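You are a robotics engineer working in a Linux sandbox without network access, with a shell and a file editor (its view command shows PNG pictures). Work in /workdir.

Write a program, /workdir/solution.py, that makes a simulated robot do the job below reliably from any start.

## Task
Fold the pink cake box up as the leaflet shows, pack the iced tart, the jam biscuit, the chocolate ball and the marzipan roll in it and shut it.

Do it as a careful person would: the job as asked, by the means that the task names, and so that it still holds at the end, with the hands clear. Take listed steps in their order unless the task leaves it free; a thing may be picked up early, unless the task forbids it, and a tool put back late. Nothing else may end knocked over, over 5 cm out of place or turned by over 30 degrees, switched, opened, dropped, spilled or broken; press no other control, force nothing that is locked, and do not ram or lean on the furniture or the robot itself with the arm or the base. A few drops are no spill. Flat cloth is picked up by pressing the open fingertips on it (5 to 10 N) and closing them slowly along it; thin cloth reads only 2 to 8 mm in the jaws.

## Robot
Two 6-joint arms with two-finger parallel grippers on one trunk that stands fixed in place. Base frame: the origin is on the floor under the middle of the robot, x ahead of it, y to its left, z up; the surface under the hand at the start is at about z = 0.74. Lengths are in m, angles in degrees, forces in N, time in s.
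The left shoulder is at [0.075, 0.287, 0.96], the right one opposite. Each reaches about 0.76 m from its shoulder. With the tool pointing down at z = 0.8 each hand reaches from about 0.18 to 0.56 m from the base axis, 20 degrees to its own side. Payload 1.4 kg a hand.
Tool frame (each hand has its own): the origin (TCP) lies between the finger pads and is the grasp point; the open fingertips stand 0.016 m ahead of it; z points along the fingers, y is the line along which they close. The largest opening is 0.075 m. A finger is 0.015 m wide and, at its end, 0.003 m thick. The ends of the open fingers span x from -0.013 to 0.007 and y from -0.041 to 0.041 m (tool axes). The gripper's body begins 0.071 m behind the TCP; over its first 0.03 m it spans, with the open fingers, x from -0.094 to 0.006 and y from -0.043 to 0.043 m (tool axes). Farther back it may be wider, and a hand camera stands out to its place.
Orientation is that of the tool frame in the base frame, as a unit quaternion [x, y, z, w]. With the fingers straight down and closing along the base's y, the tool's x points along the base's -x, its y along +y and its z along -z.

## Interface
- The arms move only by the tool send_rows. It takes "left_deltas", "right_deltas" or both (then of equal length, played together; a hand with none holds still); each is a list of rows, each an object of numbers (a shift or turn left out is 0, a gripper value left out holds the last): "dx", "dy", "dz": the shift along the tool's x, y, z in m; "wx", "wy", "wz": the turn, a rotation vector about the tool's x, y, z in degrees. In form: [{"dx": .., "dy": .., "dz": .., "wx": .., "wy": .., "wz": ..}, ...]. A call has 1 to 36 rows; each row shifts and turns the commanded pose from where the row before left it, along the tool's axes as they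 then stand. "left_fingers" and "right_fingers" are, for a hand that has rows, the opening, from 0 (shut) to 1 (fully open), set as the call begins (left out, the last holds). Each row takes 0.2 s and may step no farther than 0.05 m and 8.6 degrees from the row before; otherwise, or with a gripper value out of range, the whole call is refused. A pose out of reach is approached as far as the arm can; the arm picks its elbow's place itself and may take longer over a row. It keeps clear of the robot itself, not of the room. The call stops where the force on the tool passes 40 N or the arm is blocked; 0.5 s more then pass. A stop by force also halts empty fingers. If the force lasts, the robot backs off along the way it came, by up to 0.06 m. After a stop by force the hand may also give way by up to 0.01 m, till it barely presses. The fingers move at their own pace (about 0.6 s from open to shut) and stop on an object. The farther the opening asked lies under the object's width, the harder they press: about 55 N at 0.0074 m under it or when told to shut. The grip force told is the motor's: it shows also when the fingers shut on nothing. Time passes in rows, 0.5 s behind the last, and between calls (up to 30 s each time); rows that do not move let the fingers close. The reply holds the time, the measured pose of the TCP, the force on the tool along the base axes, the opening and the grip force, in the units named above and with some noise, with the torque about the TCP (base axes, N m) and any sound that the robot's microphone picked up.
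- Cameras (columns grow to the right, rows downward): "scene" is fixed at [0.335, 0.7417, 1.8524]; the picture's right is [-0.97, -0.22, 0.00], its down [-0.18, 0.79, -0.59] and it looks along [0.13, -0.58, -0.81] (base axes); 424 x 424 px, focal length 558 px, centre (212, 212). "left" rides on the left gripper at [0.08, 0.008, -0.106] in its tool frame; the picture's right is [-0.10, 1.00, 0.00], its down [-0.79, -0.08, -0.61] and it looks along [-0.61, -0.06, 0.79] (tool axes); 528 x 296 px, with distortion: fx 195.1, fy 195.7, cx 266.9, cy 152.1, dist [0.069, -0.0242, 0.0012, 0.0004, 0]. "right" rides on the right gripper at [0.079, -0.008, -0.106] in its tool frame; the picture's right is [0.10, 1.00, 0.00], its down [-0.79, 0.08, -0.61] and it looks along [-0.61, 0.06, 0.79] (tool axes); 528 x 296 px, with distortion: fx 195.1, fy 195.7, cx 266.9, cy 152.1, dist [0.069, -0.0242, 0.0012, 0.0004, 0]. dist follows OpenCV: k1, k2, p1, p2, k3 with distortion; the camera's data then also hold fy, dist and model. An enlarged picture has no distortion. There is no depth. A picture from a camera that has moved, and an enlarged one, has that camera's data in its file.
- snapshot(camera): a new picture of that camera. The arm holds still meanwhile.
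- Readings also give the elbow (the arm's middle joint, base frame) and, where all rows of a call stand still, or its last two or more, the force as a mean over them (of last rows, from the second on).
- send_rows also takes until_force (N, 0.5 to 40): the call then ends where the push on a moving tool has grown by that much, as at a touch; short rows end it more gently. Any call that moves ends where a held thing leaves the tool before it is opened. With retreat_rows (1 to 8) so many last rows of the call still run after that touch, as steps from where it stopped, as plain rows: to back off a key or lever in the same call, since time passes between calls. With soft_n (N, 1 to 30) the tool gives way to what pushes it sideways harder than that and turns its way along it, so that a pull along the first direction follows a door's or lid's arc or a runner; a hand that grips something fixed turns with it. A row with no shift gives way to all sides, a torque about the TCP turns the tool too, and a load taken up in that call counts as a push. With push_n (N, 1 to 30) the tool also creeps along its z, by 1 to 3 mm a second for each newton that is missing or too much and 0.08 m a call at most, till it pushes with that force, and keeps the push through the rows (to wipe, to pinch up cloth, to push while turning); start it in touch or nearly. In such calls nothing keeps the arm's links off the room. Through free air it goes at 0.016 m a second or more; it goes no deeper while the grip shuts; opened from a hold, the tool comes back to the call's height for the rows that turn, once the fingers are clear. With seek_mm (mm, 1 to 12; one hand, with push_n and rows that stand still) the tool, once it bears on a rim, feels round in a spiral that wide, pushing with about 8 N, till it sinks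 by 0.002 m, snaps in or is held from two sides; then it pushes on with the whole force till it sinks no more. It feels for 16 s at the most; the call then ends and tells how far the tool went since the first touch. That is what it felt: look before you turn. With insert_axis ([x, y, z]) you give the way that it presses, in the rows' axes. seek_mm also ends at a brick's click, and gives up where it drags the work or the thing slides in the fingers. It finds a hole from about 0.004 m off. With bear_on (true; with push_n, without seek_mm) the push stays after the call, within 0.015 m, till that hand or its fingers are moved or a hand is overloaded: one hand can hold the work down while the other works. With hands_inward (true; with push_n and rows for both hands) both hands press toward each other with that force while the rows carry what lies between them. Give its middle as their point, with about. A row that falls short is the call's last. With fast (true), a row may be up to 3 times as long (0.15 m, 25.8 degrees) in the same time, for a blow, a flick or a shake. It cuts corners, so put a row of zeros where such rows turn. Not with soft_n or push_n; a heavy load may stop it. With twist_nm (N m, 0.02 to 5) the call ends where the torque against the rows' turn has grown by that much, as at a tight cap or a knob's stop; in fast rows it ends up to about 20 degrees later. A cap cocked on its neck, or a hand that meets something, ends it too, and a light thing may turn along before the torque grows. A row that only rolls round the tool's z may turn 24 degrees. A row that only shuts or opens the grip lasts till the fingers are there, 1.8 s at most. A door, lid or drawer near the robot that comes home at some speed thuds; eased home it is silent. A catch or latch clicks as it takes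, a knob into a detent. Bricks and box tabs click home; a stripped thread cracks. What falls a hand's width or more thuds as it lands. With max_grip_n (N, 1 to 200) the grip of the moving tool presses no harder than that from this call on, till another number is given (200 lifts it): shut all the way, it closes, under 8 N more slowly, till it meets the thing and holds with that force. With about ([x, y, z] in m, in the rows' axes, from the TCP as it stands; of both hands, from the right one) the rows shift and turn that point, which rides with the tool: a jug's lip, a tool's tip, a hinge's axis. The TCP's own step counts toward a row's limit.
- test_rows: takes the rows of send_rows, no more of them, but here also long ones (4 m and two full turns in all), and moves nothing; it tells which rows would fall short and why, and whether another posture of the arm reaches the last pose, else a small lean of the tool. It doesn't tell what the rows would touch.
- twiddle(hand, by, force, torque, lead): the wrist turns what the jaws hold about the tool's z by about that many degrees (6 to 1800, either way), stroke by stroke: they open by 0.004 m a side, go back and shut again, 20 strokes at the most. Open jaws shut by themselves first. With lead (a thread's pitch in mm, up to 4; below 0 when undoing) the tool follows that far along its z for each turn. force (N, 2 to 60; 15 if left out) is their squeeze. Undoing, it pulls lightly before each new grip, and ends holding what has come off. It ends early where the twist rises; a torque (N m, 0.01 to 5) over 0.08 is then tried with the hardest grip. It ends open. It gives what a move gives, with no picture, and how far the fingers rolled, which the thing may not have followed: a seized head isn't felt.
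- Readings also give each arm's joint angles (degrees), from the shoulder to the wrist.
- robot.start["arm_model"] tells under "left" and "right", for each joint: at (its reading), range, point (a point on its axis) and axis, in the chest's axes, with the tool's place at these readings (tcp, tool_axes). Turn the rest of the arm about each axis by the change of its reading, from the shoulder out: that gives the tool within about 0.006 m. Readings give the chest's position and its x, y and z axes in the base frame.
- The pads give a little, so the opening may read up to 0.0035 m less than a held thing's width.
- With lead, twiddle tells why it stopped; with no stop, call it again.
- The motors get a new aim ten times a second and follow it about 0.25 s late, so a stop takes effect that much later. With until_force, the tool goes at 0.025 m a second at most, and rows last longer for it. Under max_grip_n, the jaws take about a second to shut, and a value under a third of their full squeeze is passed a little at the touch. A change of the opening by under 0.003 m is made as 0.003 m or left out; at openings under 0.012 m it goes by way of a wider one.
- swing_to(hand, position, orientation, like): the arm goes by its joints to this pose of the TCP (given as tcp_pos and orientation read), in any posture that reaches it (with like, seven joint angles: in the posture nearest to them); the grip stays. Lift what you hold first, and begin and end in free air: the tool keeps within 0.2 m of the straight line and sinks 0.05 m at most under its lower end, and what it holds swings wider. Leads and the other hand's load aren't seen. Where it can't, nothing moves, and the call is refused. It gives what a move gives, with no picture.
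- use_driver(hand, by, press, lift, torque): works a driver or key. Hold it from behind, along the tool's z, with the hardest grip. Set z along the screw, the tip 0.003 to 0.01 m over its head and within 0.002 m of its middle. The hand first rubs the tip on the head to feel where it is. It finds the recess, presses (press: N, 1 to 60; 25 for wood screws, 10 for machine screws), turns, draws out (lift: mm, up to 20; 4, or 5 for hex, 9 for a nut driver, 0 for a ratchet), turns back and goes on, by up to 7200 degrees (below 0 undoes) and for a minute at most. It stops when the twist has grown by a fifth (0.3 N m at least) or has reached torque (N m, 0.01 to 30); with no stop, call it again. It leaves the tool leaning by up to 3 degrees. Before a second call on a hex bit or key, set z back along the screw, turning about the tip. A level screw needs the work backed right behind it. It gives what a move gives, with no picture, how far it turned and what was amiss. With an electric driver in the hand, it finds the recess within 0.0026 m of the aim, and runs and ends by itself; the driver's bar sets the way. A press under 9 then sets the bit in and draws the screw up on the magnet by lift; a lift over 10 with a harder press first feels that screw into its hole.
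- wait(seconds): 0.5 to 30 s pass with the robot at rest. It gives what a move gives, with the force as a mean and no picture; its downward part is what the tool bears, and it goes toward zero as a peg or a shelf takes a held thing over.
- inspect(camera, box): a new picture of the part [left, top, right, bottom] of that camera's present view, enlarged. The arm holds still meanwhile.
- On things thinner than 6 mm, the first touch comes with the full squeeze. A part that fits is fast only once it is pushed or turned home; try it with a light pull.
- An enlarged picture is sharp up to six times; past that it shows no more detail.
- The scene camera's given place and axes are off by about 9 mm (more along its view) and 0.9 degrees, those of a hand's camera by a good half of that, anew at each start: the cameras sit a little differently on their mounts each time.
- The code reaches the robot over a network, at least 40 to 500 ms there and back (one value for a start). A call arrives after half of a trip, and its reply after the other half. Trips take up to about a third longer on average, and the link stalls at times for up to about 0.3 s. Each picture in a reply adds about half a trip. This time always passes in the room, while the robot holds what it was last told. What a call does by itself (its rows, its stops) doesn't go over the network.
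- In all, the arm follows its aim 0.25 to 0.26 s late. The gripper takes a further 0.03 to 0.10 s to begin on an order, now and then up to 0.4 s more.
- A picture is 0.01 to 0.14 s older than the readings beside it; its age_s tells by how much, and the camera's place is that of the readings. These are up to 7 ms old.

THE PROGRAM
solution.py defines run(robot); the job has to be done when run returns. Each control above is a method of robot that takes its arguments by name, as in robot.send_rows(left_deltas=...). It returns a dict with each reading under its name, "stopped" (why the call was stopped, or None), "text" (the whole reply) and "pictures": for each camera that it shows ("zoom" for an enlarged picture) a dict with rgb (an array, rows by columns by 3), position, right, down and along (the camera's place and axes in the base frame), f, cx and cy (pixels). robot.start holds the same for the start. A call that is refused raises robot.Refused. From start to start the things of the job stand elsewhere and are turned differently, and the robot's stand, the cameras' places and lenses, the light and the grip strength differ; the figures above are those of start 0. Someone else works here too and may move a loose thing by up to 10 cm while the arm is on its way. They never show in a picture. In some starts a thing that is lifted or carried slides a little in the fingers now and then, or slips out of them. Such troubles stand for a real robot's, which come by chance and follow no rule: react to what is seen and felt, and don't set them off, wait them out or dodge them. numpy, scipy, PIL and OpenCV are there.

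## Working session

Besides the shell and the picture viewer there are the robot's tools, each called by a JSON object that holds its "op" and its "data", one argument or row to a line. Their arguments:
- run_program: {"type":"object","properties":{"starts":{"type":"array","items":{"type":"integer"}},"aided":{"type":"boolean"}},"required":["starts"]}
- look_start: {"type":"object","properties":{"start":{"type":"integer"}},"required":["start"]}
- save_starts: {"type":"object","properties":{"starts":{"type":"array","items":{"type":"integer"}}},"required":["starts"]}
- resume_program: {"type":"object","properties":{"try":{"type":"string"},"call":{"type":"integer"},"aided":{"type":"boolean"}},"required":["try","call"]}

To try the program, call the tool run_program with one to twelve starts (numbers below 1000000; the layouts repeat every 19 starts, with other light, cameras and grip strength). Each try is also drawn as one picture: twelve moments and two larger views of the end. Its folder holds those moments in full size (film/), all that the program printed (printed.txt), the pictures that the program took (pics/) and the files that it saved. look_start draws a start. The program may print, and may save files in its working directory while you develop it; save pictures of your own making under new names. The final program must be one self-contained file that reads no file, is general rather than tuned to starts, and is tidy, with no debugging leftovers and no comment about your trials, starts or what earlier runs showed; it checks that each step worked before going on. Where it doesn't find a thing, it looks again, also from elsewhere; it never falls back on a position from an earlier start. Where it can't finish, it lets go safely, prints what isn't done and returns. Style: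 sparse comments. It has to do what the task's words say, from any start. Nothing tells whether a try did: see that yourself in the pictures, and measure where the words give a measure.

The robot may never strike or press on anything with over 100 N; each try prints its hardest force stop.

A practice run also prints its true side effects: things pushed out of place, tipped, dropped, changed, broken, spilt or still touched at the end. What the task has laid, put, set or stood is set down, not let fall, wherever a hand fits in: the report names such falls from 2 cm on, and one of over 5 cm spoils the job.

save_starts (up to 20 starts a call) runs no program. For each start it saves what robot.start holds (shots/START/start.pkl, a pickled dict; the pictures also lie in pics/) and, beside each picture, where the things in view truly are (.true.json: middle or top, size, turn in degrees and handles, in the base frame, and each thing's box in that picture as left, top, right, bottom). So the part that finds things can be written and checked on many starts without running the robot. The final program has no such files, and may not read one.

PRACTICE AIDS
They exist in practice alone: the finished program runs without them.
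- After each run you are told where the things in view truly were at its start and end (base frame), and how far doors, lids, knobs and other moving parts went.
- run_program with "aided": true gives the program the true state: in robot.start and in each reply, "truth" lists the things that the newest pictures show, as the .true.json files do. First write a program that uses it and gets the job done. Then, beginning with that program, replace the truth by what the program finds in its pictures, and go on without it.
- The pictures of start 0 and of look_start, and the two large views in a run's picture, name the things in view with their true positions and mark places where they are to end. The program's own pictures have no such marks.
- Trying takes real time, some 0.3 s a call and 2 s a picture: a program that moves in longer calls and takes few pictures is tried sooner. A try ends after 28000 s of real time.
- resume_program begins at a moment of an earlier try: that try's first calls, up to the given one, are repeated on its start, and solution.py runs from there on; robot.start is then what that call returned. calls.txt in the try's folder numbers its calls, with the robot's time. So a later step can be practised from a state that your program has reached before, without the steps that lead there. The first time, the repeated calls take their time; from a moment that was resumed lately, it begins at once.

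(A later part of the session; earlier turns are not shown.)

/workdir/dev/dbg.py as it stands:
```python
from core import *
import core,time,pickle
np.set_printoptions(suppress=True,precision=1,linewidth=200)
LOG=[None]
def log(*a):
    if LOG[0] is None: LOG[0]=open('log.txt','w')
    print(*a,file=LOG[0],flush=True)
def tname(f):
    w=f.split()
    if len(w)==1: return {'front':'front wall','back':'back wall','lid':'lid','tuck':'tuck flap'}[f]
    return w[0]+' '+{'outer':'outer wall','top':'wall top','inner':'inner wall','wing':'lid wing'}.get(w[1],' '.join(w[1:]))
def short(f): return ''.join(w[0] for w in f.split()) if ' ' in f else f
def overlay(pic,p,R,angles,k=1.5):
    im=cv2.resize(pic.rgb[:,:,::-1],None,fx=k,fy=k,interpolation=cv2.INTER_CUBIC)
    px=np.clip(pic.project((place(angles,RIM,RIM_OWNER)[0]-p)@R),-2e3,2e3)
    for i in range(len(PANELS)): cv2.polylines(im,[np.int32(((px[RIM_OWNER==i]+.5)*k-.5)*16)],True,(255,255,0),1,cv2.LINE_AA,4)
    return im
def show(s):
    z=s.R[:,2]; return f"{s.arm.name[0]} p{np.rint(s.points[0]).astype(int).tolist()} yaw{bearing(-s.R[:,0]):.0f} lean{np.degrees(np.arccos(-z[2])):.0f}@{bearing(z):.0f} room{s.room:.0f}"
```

```bash
cd /workdir; cat src/b_vision.py src/c_rig.py
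```

```text
# ---------------------------------------------------------------- pictures

class Picture:
    def __init__(self, data):
        self.rgb = np.asarray(data['rgb'])
        self.position = np.array(data['position']) * 1000
        self.axes = Rotation.from_matrix(np.c_[data['right'], data['down'], data['along']]).as_matrix()
        self.focal = vec(data['f'], data.get('fy', data['f']))
        self.centre = vec(data['cx'], data['cy']) - 0.5
        self.distortion = np.array(data.get('dist', [0] * 5), float)
        self.smooth = cv2.GaussianBlur(self.rgb.astype(np.float32), (0, 0), 0.7)
        logs = np.log(self.smooth + 8)
        self.pinkness = 0.6 * logs[..., 0] + logs[..., 2] - 1.6 * logs[..., 1]
        self.brightness = self.smooth.max(2)
        self.dark = self.brightness < 0.45 * np.percentile(self.brightness, 75)
        reddish = (logs[..., 0] > logs[..., 1] + 0.15) & (self.brightness > 45)
        candidates = self.pinkness[reddish & (self.pinkness > 0.12) & (self.brightness > 90)]
        self.pinkness -= np.median(candidates) if len(candidates) > 500 else 0.25
        self.pink = reddish & (self.pinkness > -0.11)
        self.evidence = np.where(self.pink, 1, np.where(self.dark, 0, -1)).astype(np.int8)

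    def project(self, points):
        """Pixels of points given in the camera's axes."""
        xy = points[..., :2] / np.maximum(points[..., 2:], 2)
        r2 = np.minimum(np.sum(xy * xy, -1, keepdims=True), 3)
        k1, k2, p1, p2, _ = self.distortion
        xy = xy * (1 + k1 * r2 + k2 * r2 * r2 + 2 * (xy @ [p2, p1])[..., None] * (r2 < 3)) + r2 * [p2, p1]
        return self.centre + self.focal * xy

    def rays(self, pixels):
        K = np.array([[self.focal[0], 0, self.centre[0]], [0, self.focal[1], self.centre[1]], [0, 0, 1]])
        xy = cv2.undistortPoints(np.asarray(pixels, float).reshape(-1, 1, 2), K, self.distortion).reshape(-1, 2)
        return np.c_[xy, np.ones(len(xy))]

    def holds(self, pixels, border=0):
        return np.all((pixels >= border) & (pixels <= np.array(self.rgb.shape[1::-1]) - 1 - border), -1)

    def lookup(self, image, pixels):
        """The image's value at each pixel, 0 outside of it."""
        inside = self.holds(pixels)
        u, v = np.moveaxis(np.rint(pixels * inside[..., None]).astype(int), -1, 0)
        return image[v, u] * inside

    def silhouette(self, position, axes, angles):
        pixels = self.project((place(angles, RIM, RIM_OWNER)[0] - position) @ axes)
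        pixels = np.int32(np.clip(pixels, -2e4, 2e4) * 8)
        mask = np.zeros(self.rgb.shape[:2], np.uint8)
        for i in range(len(PANELS)):
            cv2.fillPoly(mask, [pixels[RIM_OWNER == i]], 1, shift=3)
        return mask

    def agreement(self, position, axes, angles):
        return int(np.sum(self.evidence * self.silhouette(position, axes, angles)))

    def match_outline(self, position, axes, angles, span):
        """The rim points on the box's silhouette, with the pixel and normal of the pink edge nearest to each."""
        points, frames = place(angles, RIM + RIM_STEP / 2, RIM_OWNER)
        facing = np.sign(np.sum(frames[:, :, 2] * (position - points), 1))[:, None]
        points = points + facing * frames[:, :, 2] * CARD / 2
        pixels = self.project((points - position) @ axes)
        ahead = points + 0.2 * np.einsum('nij,nj->ni', frames, RIM_STEP)
        normals = (self.project((ahead - position) @ axes) - pixels)[:, ::-1] * [-1, 1]
        normals /= np.linalg.norm(normals, axis=1, keepdims=True) + 1e-9
        mask = self.silhouette(position, axes, angles).astype(int)
        side = self.lookup(mask, pixels - 3.5 * normals) - self.lookup(mask, pixels + 3.5 * normals)
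        use = np.flatnonzero((side != 0) & self.holds(pixels, 5) & ((points - position) @ axes[:, 2] > 40))
        pixels, normals = pixels[use], normals[use] * side[use, None]
        offsets = np.arange(-span - 3, span + 3.1, 0.5)
        where = np.moveaxis(pixels[:, None] + offsets[:, None] * normals[:, None], -1, 0)[::-1]
        pinkness = map_coordinates(self.pinkness, where, order=1, mode='nearest')
        brightness = map_coordinates(self.brightness, where, order=1, mode='nearest')
        slope = -2 * gaussian_filter1d(pinkness, 2, order=1, axis=1)
        usable = (np.roll(brightness, -6, 1) > 0.6 * np.roll(brightness, 6, 1)) & (np.roll(pinkness, 6, 1) > -0.13)
        usable[:, :6] = usable[:, -6:] = False
        best = np.argmax(slope * usable * np.exp(-0.35 * (offsets / span) ** 2), 1).clip(1, len(offsets) - 2)
        rows = np.arange(len(use))
        a, b, c = (slope[rows, best + k] for k in (-1, 0, 1))
        shift = offsets[best] + np.clip(0.25 * (a - c) / np.minimum(a - 2 * b + c, -1e-9), -0.5, 0.5)
        found = (b > 0.035) & usable[rows, best]
        local = (RIM + RIM_STEP / 2 + facing * Z * CARD / 2)[use][found]
        return local, RIM_OWNER[use][found], (pixels + shift[:, None] * normals)[found], normals[found]

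    def fingertips(self, expected):
        """The pixels where the flanks of the two open fingers meet, or None against a busy background."""
        grey = cv2.GaussianBlur(self.rgb.astype(np.float32).max(2), (0, 0), 0.5)
        tips = []
        for u0, v0 in np.rint(expected).astype(int):
            patch = grey[v0 - 22:v0 + 45, u0 - 35:u0 + 36]
            finger, ground = np.percentile(patch[-12:], 10), np.median(patch[:15])
            labels = cv2.connectedComponents(np.uint8(patch < finger + 0.45 * (ground - finger)))[1]
            if not labels[-1].any():
                return None
            blob = labels == np.bincount(labels[-1][labels[-1] > 0]).argmax()
            top = np.flatnonzero(blob.any(1))[0]
            if not 2 <= top <= 42:
                return None
            rows, flanks = np.arange(top + 4, top + 20), []
            for row in rows:
                columns = np.flatnonzero(blob[row])
                if columns[0] < 5 or columns[-1] > 65:
                    return None
                for column, way in ((columns[0], -1), (columns[-1], 1)):
                    profile = patch[row, column + way * np.arange(-2, 5)]
                    low, high = min(profile[:3].min(), patch[row, columns].min() + 15), profile[-2:].mean()
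                    below = np.flatnonzero(profile[:-1] < (low + high) / 2)
                    if len(below) == 0 or high - low < 25:
                        return None
                    k = below[-1]
                    part = ((low + high) / 2 - profile[k]) / max(profile[k + 1] - profile[k], 1e-3)
                    flanks.append(column + way * (k - 2 + part))
            flanks = np.reshape(flanks, (-1, 2))
            slopes, starts = np.polyfit(rows, flanks, 1)
            if np.std(rows[:, None] * slopes + starts - flanks, 0).max() > 0.5:
                return None
            row = (7 - (starts[1] - starts[0])) / (slopes[1] - slopes[0])
            tips.append((u0 - 35 + np.mean(slopes * row + starts), v0 - 22 + row))
        return np.array(tips)


def fit_box(picture, position, axes, angles, covariance, spans):
    """Corrects the camera's pose in the box's frame and the flaps' angles, whose joint covariance is given.
    Returns the correction, its covariance and how many rim points agree with it."""
    prior = np.linalg.inv(covariance)
    change, information, inliers = np.zeros(len(prior)), prior, 0
    for span in spans:
        p, R, a = position + change[:3], turn(change[3:6]) @ axes, angles + change[6:]
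        local, owners, pixels, normals = picture.match_outline(p, R, a, span)
        if len(local) < 12:
            return change, np.linalg.inv(information), 0

        def misfit(d):
            points = place(angles + d[6:], local, owners)[0] - position - d[:3]
            return np.sum((picture.project(points @ turn(d[3:6]) @ axes) - pixels) * normals, 1)

        error = misfit(change)
        J = np.array([(misfit(change + 0.01 * e) - error) / 0.01 for e in np.eye(len(prior))]).T
        error, origin = error - J @ change, change
        for k in range(10):
            weights = 0.4 / (1 + ((error + J @ change) / max(0.8, span / 3 * 0.75 ** k)) ** 2)
            information = J.T @ (J * weights[:, None]) + prior
            change = -np.linalg.solve(information, J.T @ (weights * error))
        inliers = int(np.sum(np.abs(misfit(change)) < 1.3))
        if span <= 6 and np.abs(J @ (change - origin)).max() < 0.5:
            break
    return change, np.linalg.inv(information), inliers


def search_box(views, angles, centre, reach, yaws):
    """The box poses (x, y, yaw) around centre that best cover the pink in views of (picture, position, axes)."""
    points = place(angles, FACE, FACE_OWNER)[0]
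    shifts = np.mgrid[-reach:reach + 1:12, -reach:reach + 1:12, 0:1].reshape(3, -1).T + vec(*centre[:2], TABLE)
    best = []
    for yaw in yaws:
        score = 0
        for picture, position, axes in views:
            worth = cv2.GaussianBlur(np.where(picture.evidence < 0, -2, picture.evidence).astype(np.float32), (0, 0), 3)
            seen = np.float32((shifts - position) @ axes)[:, None] + np.float32(points @ rot(Z, yaw).T @ axes)
            score = score + picture.lookup(worth, picture.project(seen)).sum(1)
        best.append((score.max(), *shifts[score.argmax(), :2], yaw))
    best = np.array(best)
    peaks = (best[:, 0] >= np.roll(best[:, 0], 1)) & (best[:, 0] >= np.roll(best[:, 0], -1))
    return best[peaks][np.argsort(-best[peaks, 0])][:3, 1:]


# ---------------------------------------------------------------- the robot and what it knows

BOX, ANGLES = slice(0, 3), slice(3, 3 + len(FLAPS))
FINGER_APEXES = np.array([[3, -38.75, -2.3], [3, 38.75, -2.3]])


class Arm:
    def __init__(self, name, start):
        self.name, self.side = name, 1 if name == 'left' else -1
        first = ANGLES.stop + (12 if self.side < 0 else 0)
        self.offsets, self.mount_errors = slice(first, first + 6), slice(first + 6, first + 12)
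        self.read(start)
        self.command = self.reading
        self.looked_from = self.joints
        self.calibrations = 0
        (tip, R), picture = self.reading, Picture(start['pictures'][name])
        self.mount = R.T @ (picture.position - tip), R.T @ picture.axes

    def read(self, reply):
        R = Rotation.from_quat(reply[self.name + '_orientation']).as_matrix()
        self.reading = np.array(reply[self.name + '_tcp_pos']) * 1000 + R @ TIP, R
        self.joints = inverse(self.side, *self.reading)
        self.width = reply[self.name + '_width'] * 1000

    def camera_mount(self, state):
        errors = state[self.mount_errors]
        return self.mount[0] + errors[:3], turn(errors[3:]) @ self.mount[1]

    def camera(self, state):
        tip, R = forward(self.side, self.joints + state[self.offsets])
        position, axes = self.camera_mount(state)
        return tip + R @ position, R @ axes


def box_frame(state):
    return vec(state[0], state[1], TABLE), rot(Z, state[2])


def rows_between(start, goal, step, swing):
    """Rows that take the fingertips straight to the goal, each with the pose it ends in."""
    (tip0, R0), (tip1, R1) = start, goal
    w = rotvec(R0.T @ R1)
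    n = max(1, int(np.ceil(max(np.linalg.norm(tip1 - tip0) / step, np.linalg.norm(w) / swing))))
    poses = [(tip0 + (tip1 - tip0) * k / n, R0 @ turn(w * k / n)) for k in range(n + 1)]
    rows = []
    for (a, A), (b, B) in zip(poses, poses[1:]):
        shift = A.T @ (b - B @ TIP - a + A @ TIP) / 1000
        rows.append((dict(zip(('dx', 'dy', 'dz', 'wx', 'wy', 'wz'), map(float, (*shift, *w / n)))), (b, B)))
    return rows


class Rig:
    """Keeps one Kalman estimate of the box's pose, its flaps' angles and each arm's joint and camera errors."""

    def __init__(self, robot):
        self.robot = robot
        self.left, self.right = self.arms = [Arm(name, robot.start) for name in ('left', 'right')]
        self.state = np.zeros(ANGLES.stop + 24)
        arm_errors = [1.2, 1.2, 1.2, 1.8, 1.8, 1.8, 4, 4, 4, 0.35, 0.35, 0.35]
        self.covariance = np.diag(vec(100, 100, 30, *[0.05] * len(FLAPS), *arm_errors * 2) ** 2)
        self.stopped = None

    def angle(self, flap):
        return self.state[ANGLES][FLAPS.index(flap)]

    def doubt(self, flap):
        return np.sqrt(np.diag(self.covariance)[ANGLES][FLAPS.index(flap)])

    def assume(self, index, value, doubt):
        self.state[index] = value
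        self.covariance[index, :] = self.covariance[:, index] = 0
        self.covariance[index, index] = doubt ** 2

    def expect(self, flap, angle, doubt):
        self.assume(ANGLES.start + FLAPS.index(flap), angle, doubt)

    def loosen(self, shift, yaw):
        self.covariance[BOX, BOX] += np.diag([shift, shift, yaw]) ** 2

    def angles(self, shape):
        return [shape.get(flap, angle) for flap, angle in zip(FLAPS, self.state[ANGLES])]

    def on(self, panel, point, shape=None):
        """Where a point of the flat blank lies in the box's frame, as it's folded now or with some other angles."""
        o, R = panel_frames(self.angles(shape or {}))[panel]
        return o + R @ point

    def to_world(self, point, R):
        o, B = box_frame(self.state)
        return o + B @ point, B @ R

    def pose(self, arm):
        """Where the fingertips truly are, in the base frame."""
        return forward(arm.side, arm.joints + self.state[arm.offsets])

    def where(self, arm, at=O):
        (o, B), (tip, R) = box_frame(self.state), self.pose(arm)
        return B.T @ (tip + R @ at - o)

    def aim_world(self, arm, point, R, force=O, at=O):
        """The command that brings the tool's point `at` there and lets it push with that force."""
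        joints = inverse(arm.side, point - R @ at, R)
        torques = jacobian(arm.side, joints).T @ np.r_[force, np.cross(R @ at, force)]
        return forward(arm.side, joints - self.state[arm.offsets] + np.degrees(torques / JOINT_STIFFNESS))

    def aim(self, arm, point, R, force=O, at=O):
        return self.aim_world(arm, *self.to_world(point, R), box_frame(self.state)[1] @ force, at)

    def push(self, arm):
        """The force that the joints' deflection tells of, in the box's axes."""
        weights = 1 / vec(6, 8, 7, 0.7, 0.7, 0.7)
        torques = JOINT_STIFFNESS * np.radians(inverse(arm.side, *arm.command) - arm.joints)
        J = jacobian(arm.side, arm.joints)[:3]
        return box_frame(self.state)[1].T @ np.linalg.lstsq(J.T * weights[:, None], weights * torques, rcond=None)[0]

    def take(self, reply):
        for arm in self.arms:
            arm.read(reply)
        self.stopped = reply['stopped'] or ('out of reach' if 'out of reach' in reply['text'] else None)
        self.clicked = 'click' in reply['text']
        return reply

    def run(self, paths, step=25, swing=7.5, openings=None, pause=0, **options):
        """Plays the arms' lists of commands together; tells whether they ran to their end."""
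        plans = {}
        for arm, path in paths.items():
            plans[arm] = []
            for start, goal in zip([arm.command] + path, path or [arm.command]):
                plans[arm] += rows_between(start, goal, step, swing)
        length = max(map(len, plans.values())) + pause
        for first in range(0, length, 36):
            arguments = dict(options)
            for arm, plan in plans.items():
                plan += [({'dx': 0.0}, plan[-1][1])] * (length - len(plan))
                arguments[arm.name + '_deltas'] = [row for row, _ in plan[first:first + 36]]
                arm.command = plan[first:first + 36][-1][1]
            for arm, opening in (openings or {}).items():
                arguments[arm.name + '_fingers'] = float(np.clip(opening / 75, 0, 1))
            self.take(self.robot.send_rows(**arguments))
            if self.stopped:
                for arm in plans:
                    arm.command = arm.reading
                return False
        return True

    def move(self, arm, *path, opening=None, **options):
        return self.run({arm: list(path)}, openings=None if opening is None else {arm: opening}, **options)

    def wait(self, seconds):
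        self.take(self.robot.wait(seconds=seconds))

    def transit(self, arm, goal, height):
        """Commands that rise to a height over the table, swing over by the joints and come down on the goal."""
        def raised(tip, R):
            return within_reach(arm.side, vec(*tip[:2], max(tip[2], TABLE + height)), R)

        ends = [raised(*arm.command), raised(*goal)]
        first, last = (inverse(arm.side, *pose) for pose in ends)
        path = [ends[0]]
        n = int(np.ceil(max(np.abs(last - first).max() / 14, np.linalg.norm(ends[1][0] - ends[0][0]) / 70, 1)))
        path += [raised(*forward(arm.side, first + (last - first) * k / n)) for k in range(1, n + 1)]
        return [pose for before, pose in zip([arm.command] + path, path + [goal])
                if np.linalg.norm(pose[0] - before[0]) + np.linalg.norm(pose[1] - before[1]) > 1e-3]

    def snapshot(self, arm):
        picture = Picture(self.robot.snapshot(camera=arm.name)['pictures'][arm.name])
        R = picture.axes @ arm.mount[1].T
        arm.joints = inverse(arm.side, picture.position - R @ arm.mount[0], R)
        moved = np.minimum(np.abs(arm.joints - arm.looked_from) / 25, 1)
        self.covariance[arm.offsets, arm.offsets] += np.diag(0.04 * moved + 0.002)
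        arm.looked_from = arm.joints
        if arm.width > 74 and arm.calibrations < 4:
            self.calibrate(arm, picture)
        return picture

    def linearise(self, function, indices):
        J = np.zeros((len(function(self.state)), len(self.state)))
        for i in indices:
            J[:, i] = (function(self.state + 0.01 * np.eye(len(self.state))[i]) - function(self.state)) / 0.01
        return J

    def calibrate(self, arm, picture):
        """Learns how the camera sits from where it sees the open fingertips."""
        def apexes(state):
            position, axes = arm.camera_mount(state)
            return picture.project((FINGER_APEXES - position) @ axes).ravel()

        seen = picture.fingertips(picture.project((FINGER_APEXES - arm.mount[0]) @ arm.mount[1]))
        if seen is None:
            return
        J = self.linearise(apexes, np.r_[arm.mount_errors])
        spread, surprise = J @ self.covariance @ J.T + 0.8 ** 2 * np.eye(4), seen.ravel() - apexes(self.state)
        if surprise @ np.linalg.solve(spread, surprise) < 20:
            gain = self.covariance @ J.T @ np.linalg.inv(spread)
            self.state = self.state + gain @ surprise
            self.covariance = self.covariance - gain @ J @ self.covariance
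            arm.calibrations += 1

    def view(self, arm, state=None):
        """The camera's pose in the box's frame."""
        state = self.state if state is None else state
        (o, B), (position, axes) = box_frame(state), arm.camera(state)
        return B.T @ (position - o), B.T @ axes

    def register(self, arm, picture, spans=(20, 12, 6, 4, 3, 3), needed=25):
        """Updates the estimate from a picture if the box is found in it about where it's expected."""
        position, axes = self.view(arm)

        def seen(state):
            p, R = self.view(arm, state)
            return np.r_[p - position, rotvec(R @ axes.T), state[ANGLES] - self.state[ANGLES]]

        J = self.linearise(seen, np.r_[BOX, ANGLES, arm.offsets, arm.mount_errors])
        spread = J @ self.covariance @ J.T + np.diag(np.r_[[0.3] * 3, [0.1] * 3, [0.01] * len(FLAPS)]) ** 2
        change, left, inliers = fit_box(picture, position, axes, self.state[ANGLES], spread, spans)
        mask = picture.silhouette(position + change[:3], turn(change[3:6]) @ axes, self.state[ANGLES] + change[6:])
        core = cv2.erode(mask, np.ones((5, 5), np.uint8)) > 0
        around = cv2.dilate(mask, np.ones((41, 41), np.uint8)) > cv2.dilate(mask, np.ones((7, 7), np.uint8))
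        self.quality = inliers, np.sum(picture.pink & around) / max(np.sum(picture.pink & core), 1), \
            np.sum((picture.evidence < 0) & core) / max(np.sum(picture.pink & core), 1)
        if inliers < needed or self.quality[1] > 0.06:
            return False
        gain = self.covariance @ J.T @ np.linalg.inv(spread)
        self.state = self.state + gain @ change
        self.covariance = self.covariance - gain @ (spread - left) @ gain.T
        return True

    def scan(self, arm, picture, flap, low, high):
        """Sets a flap to the angle that suits the picture best."""
        view, index = self.view(arm), FLAPS.index(flap)
        candidates = np.arange(low, high + 1, 5.0)
        scores = np.array([picture.agreement(*view, np.where(np.arange(len(FLAPS)) == index, a, self.state[ANGLES]))
                           for a in candidates])
        good = candidates[scores > scores.max() - 40]
        self.expect(flap, good[np.argmin(np.abs(good - self.angle(flap)))], max(5, np.ptp(good) / 2))

    def recover(self, arm, picture, reach, yaws, others=()):
        """Searches a picture for a box that isn't where it was expected."""
        before = self.state, self.covariance
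        others = [(p, p.position, p.axes) for p in others]
        best, best_score = before, -np.inf
        for pose in search_box([(picture, *arm.camera(self.state))] + others, self.state[ANGLES], self.state[BOX], reach, yaws):
            self.state, self.covariance = before[0].copy(), before[1].copy()
            for i in range(3):
                self.assume(i, pose[i], (20, 20, 8)[i])
            if self.register(arm, picture, (30, 20, 12, 6, 4, 3, 3), 50):
                o, B = box_frame(self.state)
                views = [(picture, *self.view(arm))] + [(p, B.T @ (position - o), B.T @ axes) for p, position, axes in others]
                score = sum(p.agreement(position, axes, self.state[ANGLES]) for p, position, axes in views)
                if score > best_score:
                    best, best_score = (self.state, self.covariance), score
        self.state, self.covariance = best
        return best is not before

    def look(self, arm, scans=()):
        picture = self.snapshot(arm)
        for flap, low, high in scans:
            self.scan(arm, picture, flap, low, high)
        return self.register(arm, picture) or self.recover(arm, picture, 132, self.state[2] + np.arange(-48, 49, 6))
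```

```bash
cd /workdir; cat src/d_hands.py src/e_fold.py; cat dev/harness.py; cat solution.py; cat lg.sh
```

```text
# ---------------------------------------------------------------- moves; poses are in the box's frame unless named otherwise

FREE_NEAR, FREE_FAR, FREE_RIGHT = 178, 640, 32


def hand(yaw, toward=X, lean=0):
    """Tool axes, fingers down: the camera behind the heading yaw, the tips swung by lean toward a direction."""
    return rot(np.cross(toward, Z), lean) @ rot(Z, yaw) @ DOWN


def pad(R, direction, opening=75):
    """The tool's point at the end of the finger pad that lies toward a direction."""
    return np.sign(R[:, 1] @ direction) * opening / 2 * Y


def lower_corner(R):
    return np.clip(-60 * R[2, 0], -5, 5) * X


def astride(inward, camera_side, skew=0):
    """Tool axes, on the flat blank, with a pad on each face of the card and the fingers pointing inward."""
    return rot(Z, skew) @ np.c_[camera_side, np.cross(inward, camera_side), inward]


def family(flap):
    return [flap] + [name for child, panel in PANELS.items() if panel[0] == flap for name in family(child)]


class Hands(Rig):
    def note(self, *a):
        pass

    def rim(self):
        return place(self.state[ANGLES], RIM, RIM_OWNER)[0]

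    def held(self, panel, point, R, shape=None):
        """The pose of a hand that holds a panel at a point of the flat blank."""
        o, F = panel_frames(self.angles(shape or {}))[panel]
        return o + F @ point, F @ R

    def go(self, arm, *poses, force=O, at=O, **options):
        return self.move(arm, *[self.aim(arm, *pose, force, at) for pose in poses], **options)

    def travel(self, arm, goal, opening):
        height = max(self.rim()[:, 2].max(), 40) + 30
        return self.move(arm, *self.transit(arm, goal, height), opening=opening, step=40, swing=8.2)

    def park(self, arm):
        self.travel(arm, (vec(300, 460 if arm is self.left else -300, 950), DOWN), None)

    def hover(self, arm, point, R, scans=(), at=O):
        """Goes to a pose by the box with open fingers and checks from there where the box is."""
        for _ in range(3):
            self.travel(arm, self.aim(arm, point, R, at=at), 75)
            if not self.look(arm, scans):
                raise Failure('the box is lost from sight')
            if np.linalg.norm(self.where(arm, at) - point) < 15:
                return
        raise Failure(f'the {arm.name} hand does not get to the box')

    def pin(self, arm, spot, R, force=12):
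        """Holds the card down with the shut fingers."""
        at = lower_corner(R)
        self.hover(arm, spot - 95 * R[:, 2], R, at=at)
        self.go(arm, (spot - 85 * R[:, 2], R), at=at, opening=0, pause=1)
        self.go(arm, (spot - 13 * R[:, 2], R), at=at, step=20)
        touch, pressed = (self.aim(arm, spot + CARD * Z, R, -f * Z, at)[0] for f in (0, force))
        force *= min(1, 132 / np.linalg.norm(pressed - touch))
        self.go(arm, (spot + CARD * Z, R), at=at, step=5)
        self.move(arm, *[self.aim(arm, spot + CARD * Z, R, -f * force * Z, at) for f in (0.33, 0.67, 1)], step=12)

    def withdraw(self, arm, distance=85, opening=None):
        """Lets off any push and draws the hand back along its fingers."""
        tip, R = self.pose(arm)
        back = within_reach(arm.side, *self.aim_world(arm, tip - distance * R[:, 2], R))
        self.move(arm, self.aim_world(arm, tip, R), back, opening=opening)

    def in_free_area(self, x, y, yaw):
        """The nearest pose at which the box keeps off the robot, the tray and the leaflet."""
        reach = self.rim() @ rot(Z, yaw).T
        x = max(min(x, self.far - reach[:, 0].max()), FREE_NEAR - reach[:, 0].min())
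        return vec(x, max(y, FREE_RIGHT - reach[:, 1].min()), yaw)

    def carry(self, arm, pose, goal, force=O):
        """Takes the box along to a pose (x, y, yaw) with a hand that holds it."""
        start, path = self.state[BOX].copy(), []
        for share in np.linspace(0, 1, 2 + int(abs(goal[2] - start[2]) / 12)):
            self.state[BOX] = self.in_free_area(*(start + share * (goal - start)))
            path.append(self.aim(arm, *pose, force))
        self.move(arm, *path, step=14, swing=5, pause=1)
        self.loosen(5, 3)

    def drag(self, goal, force=6):
        """Slides the flat blank's middle to a place (x, y)."""
        arm, R = self.left, hand(-self.state[2])
        self.pin(arm, O, R, force)
        spot, shift = self.where(arm) * [1, 1, 0] + CARD * Z, np.r_[goal - self.state[:2], 0]
        self.state[:2] = goal
        self.go(arm, (spot, R), force=force * (0.5 * box_frame(self.state)[1].T @ unit(shift) - Z), step=12, pause=1)
        self.withdraw(arm)
        self.loosen(10, 5)
# ---------------------------------------------------------------- folding

class Folder(Hands):
    def pinch(self, arm, flap, edge, outward, camera_side, tilt, press=20, squeeze=16):
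        """Bends a flat flap up: one finger stands on the panel behind it, the other takes its edge along."""
        axis, level = np.cross(outward, Z), hand(bearing(-camera_side))
        R = rot(axis, -1.2) @ level
        middle = lambda height: (self.on(flap, edge) * [1, 1, 0] - 33 * outward + height * Z, R)
        self.hover(arm, *middle(55), [(flap, 0, 50)])
        self.go(arm, middle(10), step=15)
        self.look(arm)
        self.move(arm, *[self.aim(arm, *middle(CARD / 2), -f * Z) for f in (0, press)], step=5)
        self.move(arm, opening=54, max_grip_n=squeeze)
        at = pad(R, -outward, arm.width + 2)
        anchor, R = self.where(arm, at) * [1, 1, 0] + CARD * Z, rot(axis, tilt) @ level
        self.go(arm, (anchor, R), force=-press * Z, at=at, swing=8)
        self.note('tilted', arm, at)
        self.go(arm, (anchor + 2 * Z, R), at=at, opening=75, max_grip_n=200)
        self.go(arm, (anchor + 40 * Z, rot(axis, tilt / 2) @ level), at=at)
        self.loosen(4, 2)
        self.expect(flap, 20, 12)
        self.look(arm, [(flap, 0, 70)])
        self.note('rest', arm, at)

    def scoop(self, arm, flap, edge, A, opening=44):
        """Slides a finger under a flap that stands off the table and grips it; returns the point held."""
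        angle = np.clip(self.angle(flap) + 25, 50, 90)
        R = self.held(flap, edge, A, {flap: angle})[1]
        axis = PANELS[flap][2]
        outward = np.cross(Z, axis)
        at = pad(R, np.cross(axis, -self.on(flap, edge + outward, {flap: angle}) + self.on(flap, edge, {flap: angle})), opening)
        at = at + lower_corner(R)
        self.hover(arm, self.on(flap, edge) + 15 * outward + 35 * Z, R, at=at)
        overlap = min(22, (self.on(flap, edge)[2] - 2) / -R[2, 2])
        under = self.on(flap, edge) + overlap * R[:, 2]
        press = 2.5 * (under[2] < 4)
        self.go(arm, (under + 16 * outward + 10 * Z, R), at=at, opening=opening, step=15)
        self.move(arm, self.aim(arm, under + 16 * outward, R, -press * Z, at),
                  self.aim(arm, under - 3 * outward, R, -press * (Z + outward), at), step=5)
        self.note('under', arm, at)
        point = edge + overlap * A[:, 2]
        self.go(arm, self.held(flap, point, A, {flap: angle}), opening=0, step=12, pause=1)
        self.expect(flap, angle, 5)
        self.loosen(4, 2)
        self.note(f'gripped {overlap:.0f} {arm.width:.2f}', arm)
        return point

    def shift_box(self, goal):
        """Carries the box by its front wall to a pose (x, y, yaw)."""
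        arm, grip = self.left, self.held('front', vec(-90, 0, 0), astride(X, Y), {'front': 90})
        self.hover(arm, grip[0] + 50 * Z, grip[1])
        self.go(arm, grip, step=15)
        self.move(arm, opening=0)
        self.carry(arm, (grip[0] + 2 * Z, grip[1]), goal)
        self.go(arm, grip, force=-2 * Z)
        self.move(arm, opening=75)
        self.hover(arm, grip[0] + 70 * Z, grip[1])

    def sweep_ear(self, arm, ear, top, push=1.5):
        """Takes an ear round with the shut fingers until it's bent well past the right angle."""
        side, end = arm.side, 1 if 'back' in ear else -1
        start = min(self.angle(ear), 90) - 8

        def pose(angle):
            lean = np.interp(angle, [0, 120], [50 if end > 0 else 27, 27])
            return self.on(ear, vec(82.5 * end, 130.5 * side, -11), {ear: angle}), hand(-90 * side, -side * Y, lean)

        def inward(angle):
            return unit(self.on(ear, Z, {ear: angle}) - self.on(ear, O, {ear: angle}))

        tip, R = pose(start)
        self.hover(arm, tip - 55 * R[:, 2], R)
        self.go(arm, (tip - 45 * R[:, 2], R), opening=0, pause=1)
        self.go(arm, (tip, R), step=12)
        self.note('behind', arm)
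        self.move(arm, *[self.aim(arm, *pose(a), push * min(a / 90, 1) * inward(a)) for a in np.linspace(start + 10, top, 14)], step=10)
        self.note('swept', arm)
        self.wait(6)
        self.note('held', arm)
        self.go(arm, *map(pose, np.linspace(top, 80, 5)))
        tip, R = pose(80)
        self.go(arm, (tip + 60 * Z, R))
        self.move(arm, opening=75)
        self.expect(ear, 85, 15)
        self.look(arm, [(ear, -20, 130)])
        self.note('rest', arm)
from dbg import *
import traceback,os
class Wrap:
    def __init__(s,robot): s._r=robot; s.start=robot.start; s.Refused=robot.Refused; s.n=0; s.truth={}; s.seen=[]; s.t=0; s.eat(robot.start)
    def eat(s,r):
        if 'truth' in r:
            s.seen=[t['name'].replace('pink cake box ','') for t in r['truth']]
            for n,t in zip(s.seen,r['truth']): s.truth[n]=t
        s.t=r.get('t',s.t); return r
    def __getattr__(s,k):
        f=getattr(s._r,k)
        def g(**kw):
            s.n+=1; r=s.eat(f(**kw))
            if k not in('snapshot','inspect'):
                ex=[l[:210] for l in r['text'].split('\n') if not l.startswith(('left_','right_','t:','chest','left joints','right joints','stops so','stopped: None','stopped: no'))]
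                if ex: log('  #',s.n,ex)
            return r
        return g
def dev(Base):
    class Dev(Base):
        verbose=True
        def note(s,tag,arm=None,at=O):
            if not s.verbose: return
            r=s.robot
            if arm is not None and r.truth and s.last!=r.n: r.snapshot(camera=arm.name)
            a=' '.join(f"{short(f)}={r.truth[tname(f)]['now']:.0f}({s.angle(f):.0f})" for f in FLAPS if tname(f) in r.seen and (abs(r.truth[tname(f)]['now'])>2 or abs(s.angle(f))>2))
            b=r.truth.get('pink cake box')
            log(f'{r.n} {r.t:.0f}s {tag}',*([arm.name[0],s.where(arm,at),'f',s.push(arm),f'w{arm.width:.0f}'] if arm else []),'|',a,'|',*([np.array([b['centre'][0]*1e3,b['centre'][1]*1e3,wrap(b['yaw']+90)]).astype(int),f"tilt{b['tilt']}"*(b['tilt']>0)] if b else []),np.rint(s.state[BOX]).astype(int))
        last=-1
        def look(s,arm,*a,**k):
            p0=s.where(arm); ok=Base.look(s,arm,*a,**k); s.last=s.robot.n; d=np.linalg.norm(s.where(arm)-p0)
            if not ok or d>6 or s.quality[0]<50: log(f'  look#{s.robot.n} {arm.name[0]} ok={ok} shift {d:.1f} q',s.quality[0],np.round(s.quality[1:],2).tolist())
            os.makedirs('ov',exist_ok=True); cv2.imwrite(f'ov/{s.robot.n:03d}.jpg',overlay(s.pic,*s.view(arm),s.state[ANGLES]))
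            return ok
        def choose_pair(s,*a):
            w,p=Base.choose_pair(s,*a); log('  pair',show(w),'|',show(p),np.rint(s.note_pair)); return w,p
        def snapshot(s,arm):
            s.pic=Base.snapshot(s,arm); return s.pic
        def ck(s,name):
            d={k:v for k,v in s.__dict__.items() if k not in('robot','pic')}
            pickle.dump((d,s.robot.n,s.robot.truth),open(f'ck_{name}.pkl','wb')); log(f'== ck {name} call {s.robot.n} t {s.robot.t}')
        def film(s,size=450,p=None):
            c=s.scene0; d=(box_frame(s.state)[0]+[0,0,50] if p is None else p)-c.position; u,v=c.project(d@c.axes); r=c.focal[0]*size/2/(d@c.axes[:,2])
            u,v=np.clip([u,v],r,424-r); z=s.robot.inspect(camera='scene',box=[float(x) for x in(u-r,v-r,u+r,v+r)])['pictures']['zoom']
            os.makedirs('ov',exist_ok=True); cv2.imwrite(f'ov/{s.robot.n:03d}z.jpg',z['rgb'][:,:,::-1])
    def make(robot,ck=None):
        w=Wrap(robot)
        if ck is None:
            g=Dev(w); g.scene0=Picture(robot.start['pictures']['scene']); return g
        g=Dev.__new__(Dev); d,w.n,w.truth=pickle.load(open(ck,'rb')); g.__dict__.update(d); g.robot=w; return g
    return make
def guard(f):
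    def run(robot):
        try: f(robot)
        except Exception: log(traceback.format_exc()[-700:])
    return run
import sys; sys.path.insert(0,'/workdir/dev')
from harness import *
@guard
def run(robot):
    g=dev(Folder)(robot,'/workdir/runs/028_start0/ck_pin.pkl'); L,R=g.left,g.right
    A=astride(-Y,-X,-20)
    P=g.scoop(L,'left wing',vec(182,125.5,0),A)
    H=lambda b,l:g.held('left wing',P,A,{'back':b,'lid':l,'left wing':65})
    g.move(L,*[g.aim(L,*H(b,-0.53*b),rot(Y,-b)@Z*4) for b in np.linspace(0,144,16)],step=8); g.note('over',L)
    g.wait(15); g.note('held',L)
    g.go(L,*[H(90+54*s,-40-36*s) for s in(0.75,0.5,0.25,0)],step=10); g.note('back',L)
    tip,Rr=H(90,-40)
    g.move(L,opening=50); g.note('open',L); g.go(L,(tip-40*Rr[:,2],Rr)); g.move(L,opening=75)
    g.expect('back',87,8); g.expect('lid',-45,12); g.expect('left wing',28,10); g.loosen(5,3)
    for e in('left back ear','right back ear'): g.expect(e,-5,8)
    g.look(L); g.note('done',L)
    g.withdraw(R); g.park(R); g.shift_box(vec(355,230,2)); g.note('moved',L); g.ck('posed'); g.park(L)
    g.pin(R,vec(10,-50,0),hand(-30,heading(30),30)); g.note('pin',R)
    g.sweep_ear(L,'left front ear',150); g.sweep_ear(L,'left back ear',150); g.film(); g.ck('ears')
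#!/bin/bash
# last N run logs
for d in $(ls /workdir/runs | tail -${1:-1}); do echo "=== $d"; cat /workdir/runs/$d/log.txt | cut -c1-${2:-260}; done
```

```bash
cd /workdir; cat runs/026_start0/solution.py; ./lg.sh 3; cat dev/design.py dev/dbg.py dev/d2.py
```

```text
import sys; sys.path.insert(0,'/workdir/dev')
from harness import *
@guard
def run(robot):
    g=dev(Folder)(robot); L,R=g.left,g.right; g.far=660
    t=g.robot.truth['pink cake box']
    for i,v in enumerate((t['centre'][0]*1000,t['centre'][1]*1000,t['yaw']+90)): g.assume(i,v,(8,8,2)[i])
    g.park(R); g.park(L)
    if g.state[0]<365: g.drag(vec(378,g.state[1]))
    for k in range(3):
        g.pinch(L,'front',vec(-110.5,30,0),-X,Y,32)
        if g.angle('front')>20: break
    g.ck('pinched')
    P,A=vec(-58.5-29,30,0),astride(X,Y)
    g.take_hold(L,'front',P,A,55)
    H=lambda a:g.held('front',P,A,{'front':a})
    g.go(L,*map(H,(60,70,80,90)),force=-8*Z,step=10); g.expect('front',90,3); g.note('up',L)
    g.carry(L,(g.where(L)+3*Z,H(90)[1]),vec(400,170,80)); g.note('carried',L); g.film()
    g.go(L,*map(H,range(90,146,5)),force=-10*Z,step=10); g.note('over',L); g.film()
    g.wait(8); g.note('held',L)
    g.go(L,*map(H,range(140,89,-10)),force=-4*Z); g.note('back',L)
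    g.move(L,opening=75); g.rise(L,90); g.expect('front',86,8); g.look(L,[('front',40,120)]); g.note('done',L); g.ck('front')
=== 029_start0
  # 107 ['left hand out of reach, approached as far as the arm can: row 4 (row 4: joint 4 at its end (1 is at the shoulder); short by 0.004 m and 5.0 degrees)', 'stopped in row 5 (left hand): the force on the tool passed its limit at 40 N (the readings are fro
  look#108 l ok=False shift 0.9 q 13 [0.03, 0.06]
Traceback (most recent call last):
  File "/workdir/dev/harness.py", line 54, in run
    try: f(robot)
         ~^^^^^^^
  File "solution.py", line 7, in run
    P=g.scoop(L,'left wing',vec(182,125.5,0),A)
  File "/workdir/dev/core.py", line 764, in scoop
    self.hover(arm, self.on(flap, edge) + 15 * outward + 35 * Z, R, at=at)
    ~~~~~~~~~~^^^^^^^^^^^^^^^^^^^^^^^^^^^^^^^^^^^^^^^^^^^^^^^^^^^^^^^^^^^^
  File "/workdir/dev/core.py", line 687, in hover
    raise Failure('the box is lost from sight')
core.Failure: the box is lost from sight

=== 030_start0
111 168s under l [183.1 107.4   1.4] f [-2.5 -4.4 -3.2] w44 | front=85(84) lw=25(26) | [409 172  79]  [404 176  81]
113 169s gripped 22 1.00 l [179.1  92.2  17.3] f [0.3 2.8 2.9] w1 | front=85(84) back=4(0) lid=-5(0) lw=53(54) | [409 172  79]  [404 176  81]
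115 177s over l [23.5 91.4 90.8] f [-2.5 -0.7 -9. ] w1 | front=85(84) back=153(0) lid=-91(0) lbe=-34(-0) lw=64(54) rbe=-34(-0) | [407 169  81]  [404 176  81]
117 188s held l [21.7 91.2 84.7] f [-3.8  1.9 -4.3] w1 | front=85(84) back=160(0) lid=-98(0) lbe=-67(-0) lw=64(54) rbe=-62(-0) rw=3(-0) | [407 169  81]  [404 176  81]
119 192s back l [ 93.3  91.1 106.5] f [-1.6  3.   5.1] w1 | front=85(84) back=94(0) lid=-55(0) lbe=-36(-0) lw=65(54) rbe=-34(-0) | [408 169  81]  [404 176  81]
121 194s open l [ 93.7  91.1 106.5] f [-1.5  3.   5.2] w50 | front=85(84) back=90(0) lid=-54(0) lbe=-36(-0) lw=36(54) rbe=-34(-0) | [408 169  81]  [404 176  81]
  look#124 l ok=True shift 6.2 q 181 [0.0, 0.0]
124 196s done l [ 87.8 108.2 139. ] f [-1.2  3.1  5.5] w75 | front=85(84) back=86(84) lid=-54(-53) lbe=-36(-38) lw=36(35) rbe=-34(-20) | [408 169  81]  [405 172  82]
  # 126 ["right hand out of reach, approached as far as the arm can: row 1 (row 1: the arm can't take that pose from this posture; short by 0.027 m and 0.0 degrees)"]
  # 127 ['left hand out of reach, approached as far as the arm can: row 8 (row 8: the arm would meet the other arm; short by 0.013 m and 5.0 degrees)']
  # 129 ['left hand out of reach, approached as far as the arm can: row 1 (row 1: the arm would meet the other arm; short by 0.016 m and 7.0 degrees)']
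  # 131 ['left hand out of reach, approached as far as the arm can: row 1 (row 1: the arm would meet the other arm; short by 0.015 m and 7.0 degrees)']
Traceback (most recent call last):
  File "/workdir/dev/harness.py", line 54, in run
    try: f(robot)
         ~^^^^^^^
  File "solution.py", line 17, in run
    g.rise(R); g.park(R); g.shift_box(vec(355,230,2)); g.note('moved',L); g.ck('posed'); g.park(L)
                          ~~~~~~~~~~~^^^^^^^^^^^^^^^^
  File "/workdir/dev/core.py", line 782, in shift_box
    self.hover(arm, grip[0] + 50 * Z, grip[1])
    ~~~~~~~~~~^^^^^^^^^^^^^^^^^^^^^^^^^^^^^^^^
  File "/workdir/dev/core.py", line 690, in hover
    raise Failure(f'the {arm.name} hand does not get to the box')
core.Failure: the left hand does not get to the box

=== 031_start0
111 168s under l [182.9 109.1   1.2] f [-2.8 -5.6 -4. ] w44 | front=85(84) lw=23(26) | [409 172  79]  [404 176  81]
113 169s gripped 22 1.00 l [178.3  92.9  16.8] f [0.3 2.9 2.8] w1 | front=85(84) back=2(0) lid=-3(0) lw=53(54) | [409 171  79]  [404 176  81]
115 177s over l [ 45.7  92.  119.3] f [ -4.8  -2.1 -13.7] w1 | front=85(84) back=94(0) lid=-16(0) lw=62(54) | [407 169  81]  [404 176  81]
117 192s held l [ 45.4  91.8 119.3] f [ -4.6  -2.3 -14.3] w1 | front=85(84) back=94(0) lid=-16(0) lw=62(54) | [407 169  81]  [404 176  81]
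119 196s back l [ 95.5  91.6 112.8] f [-5.5  3.4  4.1] w1 | front=85(84) back=71(0) lid=-18(0) lw=65(54) | [407 169  81]  [404 176  81]
121 197s open l [ 88.5  94.5 108.7] f [-3.6  4.   6.7] w50 | front=85(84) back=59(0) lid=-7(0) lw=39(54) | [407 169  81]  [404 176  81]
  look#124 l ok=True shift 6.6 q 145 [0.0, 0.0]
124 200s done l [ 74.9 108.1 140.6] f [-2.5  4.   7. ] w75 | front=85(84) back=47(52) lbe=1(4) lw=36(36) rbe=0(3) | [407 169  81]  [406 172  83]
135 223s moved l [-59.3  -2.9  99.7] f [-0.9 -0.9  2.5] w75 | front=86(85) back=45(47) lbe=1(3) | [360 230   2]  [357 235   3]
== ck posed call 135 t 223.2
143 238s pin r [ 15.8 -57.4  -2.6] f [  0.3   0.2 -11.6] w0 | front=86(85) back=45(46) lid=-8(-7) | [360 230   2]  [357 235   3]
  # 144 ['left hand out of reach, approached as far as the arm can: row 17 (row 17: joint 6 at its end (1 is at the shoulder); short by 0.033 m and 2.0 degrees)']
  # 146 ['left hand out of reach, approached as far as the arm can: row 5 (row 5: joint 6 at its end (1 is at the shoulder); short by 0.01 m and 1.0 degrees)']
  # 148 ['left hand out of reach, approached as far as the arm can: row 5 (row 5: joint 6 at its end (1 is at the shoulder); short by 0.01 m and 1.0 degrees)']
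Traceback (most recent call last):
  File "/workdir/dev/harness.py", line 54, in run
    try: f(robot)
         ~^^^^^^^
  File "solution.py", line 19, in run
    g.sweep_ear(L,'left front ear',150); g.sweep_ear(L,'left back ear',150); g.film(); g.ck('ears')
    ~~~~~~~~~~~^^^^^^^^^^^^^^^^^^^^^^^^
  File "/workdir/dev/core.py", line 811, in sweep_ear
    self.hover(arm, tip - 55 * R[:, 2], R)
    ~~~~~~~~~~^^^^^^^^^^^^^^^^^^^^^^^^^^^^
  File "/workdir/dev/core.py", line 697, in hover
    raise Failure(f'the {arm.name} hand does not get to the box')
core.Failure: the left hand does not get to the box

from dbg import *
import json
from itertools import product
from scipy.spatial.distance import cdist
class Fake:
    start=pickle.load(open('/workdir/shots/0/start.pkl','rb'))
def rig(x=375,y=235,yaw=30,**k):
    g=Job(Fake()) if 'Job' in globals() else Folder(Fake()); g.state[:3]=x,y,yaw; g.far=640
    for f in FLAPS:
        if short(f) in k: g.expect(f,k[short(f)],1)
    return g
def cloud(g,shapes=({},),without=()):
    P=np.r_[RIM,FACE]; Ow=np.r_[RIM_OWNER,FACE_OWNER]
    keep=~np.isin(Ow,[list(PANELS).index(n) for n in without])
    p=np.vstack([place(g.angles(s),P[keep],Ow[keep])[0] for s in shapes]); return p[p[:,2]>4]
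BODY=np.array([[x,y,-63] for x in(7,-94) for y in(-43,43)],float)
def card(pts,tip,R,w):
    "clearance of the hand to card points and of its body to the table"
    low=min((tip+BODY@R.T)[:,2].min(),(tip+R@[80,0,-130])[2]-30)
    return min(np.min(hand_distance((pts-tip)@R,w),initial=99),low)
def arm_room(g,arm,poses):
    "(joint margin deg, body margin mm, balls)"
    jm,bm,B=99,99,[]
    for tip,R in poses:
        q=inverse(arm.side,*g.to_world(tip,R)); jm=min(jm,joint_margin(q),150-q[2]); b=arm_balls(arm.side,q); B.append(b)
        bm=min(bm,np.min(b[3:,0]-BALL_RADII[3:]-np.where(b[3:,2]-BALL_RADII[3:]<905,168,125)))
    return jm,bm,np.array(B)
def gap(A,B):
    return (cdist(A.reshape(-1,3),B.reshape(-1,3))-np.add.outer(np.tile(BALL_RADII,len(A)),np.tile(BALL_RADII,len(B)))).min()
def pins(spots,pts,need=4):
    out=[]
    for sp in spots:
        for yaw,(lean,to) in product(range(-180,180,30),[(0,0),*product((10,20,30,40),range(-180,180,30))]):
            R=hand(yaw,heading(to),lean); tip=sp-R@lower_corner(R); c=card(pts,tip+1.5*Z,R,0)
            if c>=need: out.append((sp,yaw,to,lean,c,[(tip,R),(tip+70*Z,R)]))
    return out
def best_pins(g,arm,cands,balls,n=3):
    res=[]
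    for sp,yaw,to,lean,c,poses in cands:
        q=inverse(arm.side,*g.to_world(*poses[0]))
        if joint_margin(q)<4: continue
        jm,bm,B=arm_room(g,arm,poses)
        if jm<4 or bm<5: continue
        d=gap(B[:1],balls)
        res.append((min(3*jm,bm,3*c,d-10,40)-lean/5,sp[:2].tolist(),yaw,to,lean,f'c{c:.0f} j{jm:.0f} b{bm:.0f} gap{d:.0f}'))
    return sorted(res,key=lambda r:-r[0])[:n]
def robust(g,arm,poses,d=9,a=4):
    "worst margins over box pose errors: (joint margin, which joint, max q3, body)"
    p0=g.state[:3].copy(); w=(99,0); q3=0; bm=99
    for e in product((-d,d),(-d,d),(-a,a)):
        g.state[:3]=p0+e
        for tip,R in poses:
            q=inverse(arm.side,*g.to_world(tip,R)); m=np.minimum(q-JOINT_RANGE[:,0],JOINT_RANGE[:,1]-q)
            w=min(w,(round(m.min()),int(m.argmin())+1)); q3=max(q3,q[2])
        bm=min(bm,arm_room(g,arm,poses)[1])
    g.state[:3]=p0
    return f'J{w[1]}:{w[0]} q3:{q3:.0f} b{bm:.0f}'
from core import *
import core,time,pickle
np.set_printoptions(suppress=True,precision=1,linewidth=200)
LOG=[None]
def log(*a):
    if LOG[0] is None: LOG[0]=open('log.txt','w')
    print(*a,file=LOG[0],flush=True)
def tname(f):
    w=f.split()
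    if len(w)==1: return {'front':'front wall','back':'back wall','lid':'lid','tuck':'tuck flap'}[f]
    return w[0]+' '+{'outer':'outer wall','top':'wall top','inner':'inner wall','wing':'lid wing'}.get(w[1],' '.join(w[1:]))
def short(f): return ''.join(w[0] for w in f.split()) if ' ' in f else f
def overlay(pic,p,R,angles,k=1.5):
    im=cv2.resize(pic.rgb[:,:,::-1],None,fx=k,fy=k,interpolation=cv2.INTER_CUBIC)
    px=np.clip(pic.project((place(angles,RIM,RIM_OWNER)[0]-p)@R),-2e3,2e3)
    for i in range(len(PANELS)): cv2.polylines(im,[np.int32(((px[RIM_OWNER==i]+.5)*k-.5)*16)],True,(255,255,0),1,cv2.LINE_AA,4)
    return im
def show(s):
    z=s.R[:,2]; return f"{s.arm.name[0]} p{np.rint(s.points[0]).astype(int).tolist()} yaw{bearing(-s.R[:,0]):.0f} lean{np.degrees(np.arccos(-z[2])):.0f}@{bearing(z):.0f} room{s.room:.0f}"
from design import *
g=rig(front=86)
P=vec(156,103,0)
S=[(0,0),(25,-30),(50,-55),(90,-70),(120,-76),(144,-80),(90,-42)]
for pose in [(400,170,80),(400,150,95),(400,170,105)]:
  g.state[:3]=pose; print(pose,g.in_free_area(*pose))
  for skew,al in((-20,60),(-20,75),(-10,75),(-20,85)):
    A=astride(-Y,-X,skew)
    poses=[g.held('left wing',P,A,{'back':b,'lid':l,'left wing':al}) for b,l in S]
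    print('  ',skew,al,robust(g,g.left,poses),[round(inverse(1,*g.to_world(*p))[2]) for p in poses])
g=rig(front=86,back=80,lid=-42,lw=35)
def ear_path(flap,s,hd,to,l0,l1,r=42,z=24,top=150):
    u=1 if 'back' in flap else -1
    p=[(g.on(flap,vec(u*(58.5+z),s*(88.5+r),-11),{flap:a}),hand(-hd*s,heading(-s*to),np.interp(a,[0,120],[l0,l1]))) for a in(-14,0,30,60,90,120,top)]
    return p+[(p[0][0]-55*p[0][1][:,2],p[0][1]),(p[4][0]+60*Z,p[4][1])]
def ear_angle(flap,tip,R):
    keep=RIM_OWNER==list(PANELS).index(flap)
    for a in range(178,-40,-2):
        if hand_distance((place(g.angles({flap:a}),RIM[keep],RIM_OWNER[keep])[0]-tip)@R,0).min()<0.7: return a
for f,s,arm,opts in(('left front ear',1,g.left,[(70,90,27,27),(60,90,20,20)]),('left back ear',1,g.left,[(80,75,50,30),(70,70,50,30)]),('right back ear',-1,g.right,[(80,75,50,33),(70,70,50,33)]),('right front ear',-1,g.right,[(70,90,27,27)])):
  for o in opts:
    p=ear_path(f,s,*o); print(f,o,[ear_angle(f,*q) for q in p[:7]],[round(card(cloud(g,without=[f]),*q,0)) for q in p])
    for pose in((350,232,0),(350,235,8)):
        g.state[:3]=pose; print('      ',robust(g,arm,p),end='')
    print()
```

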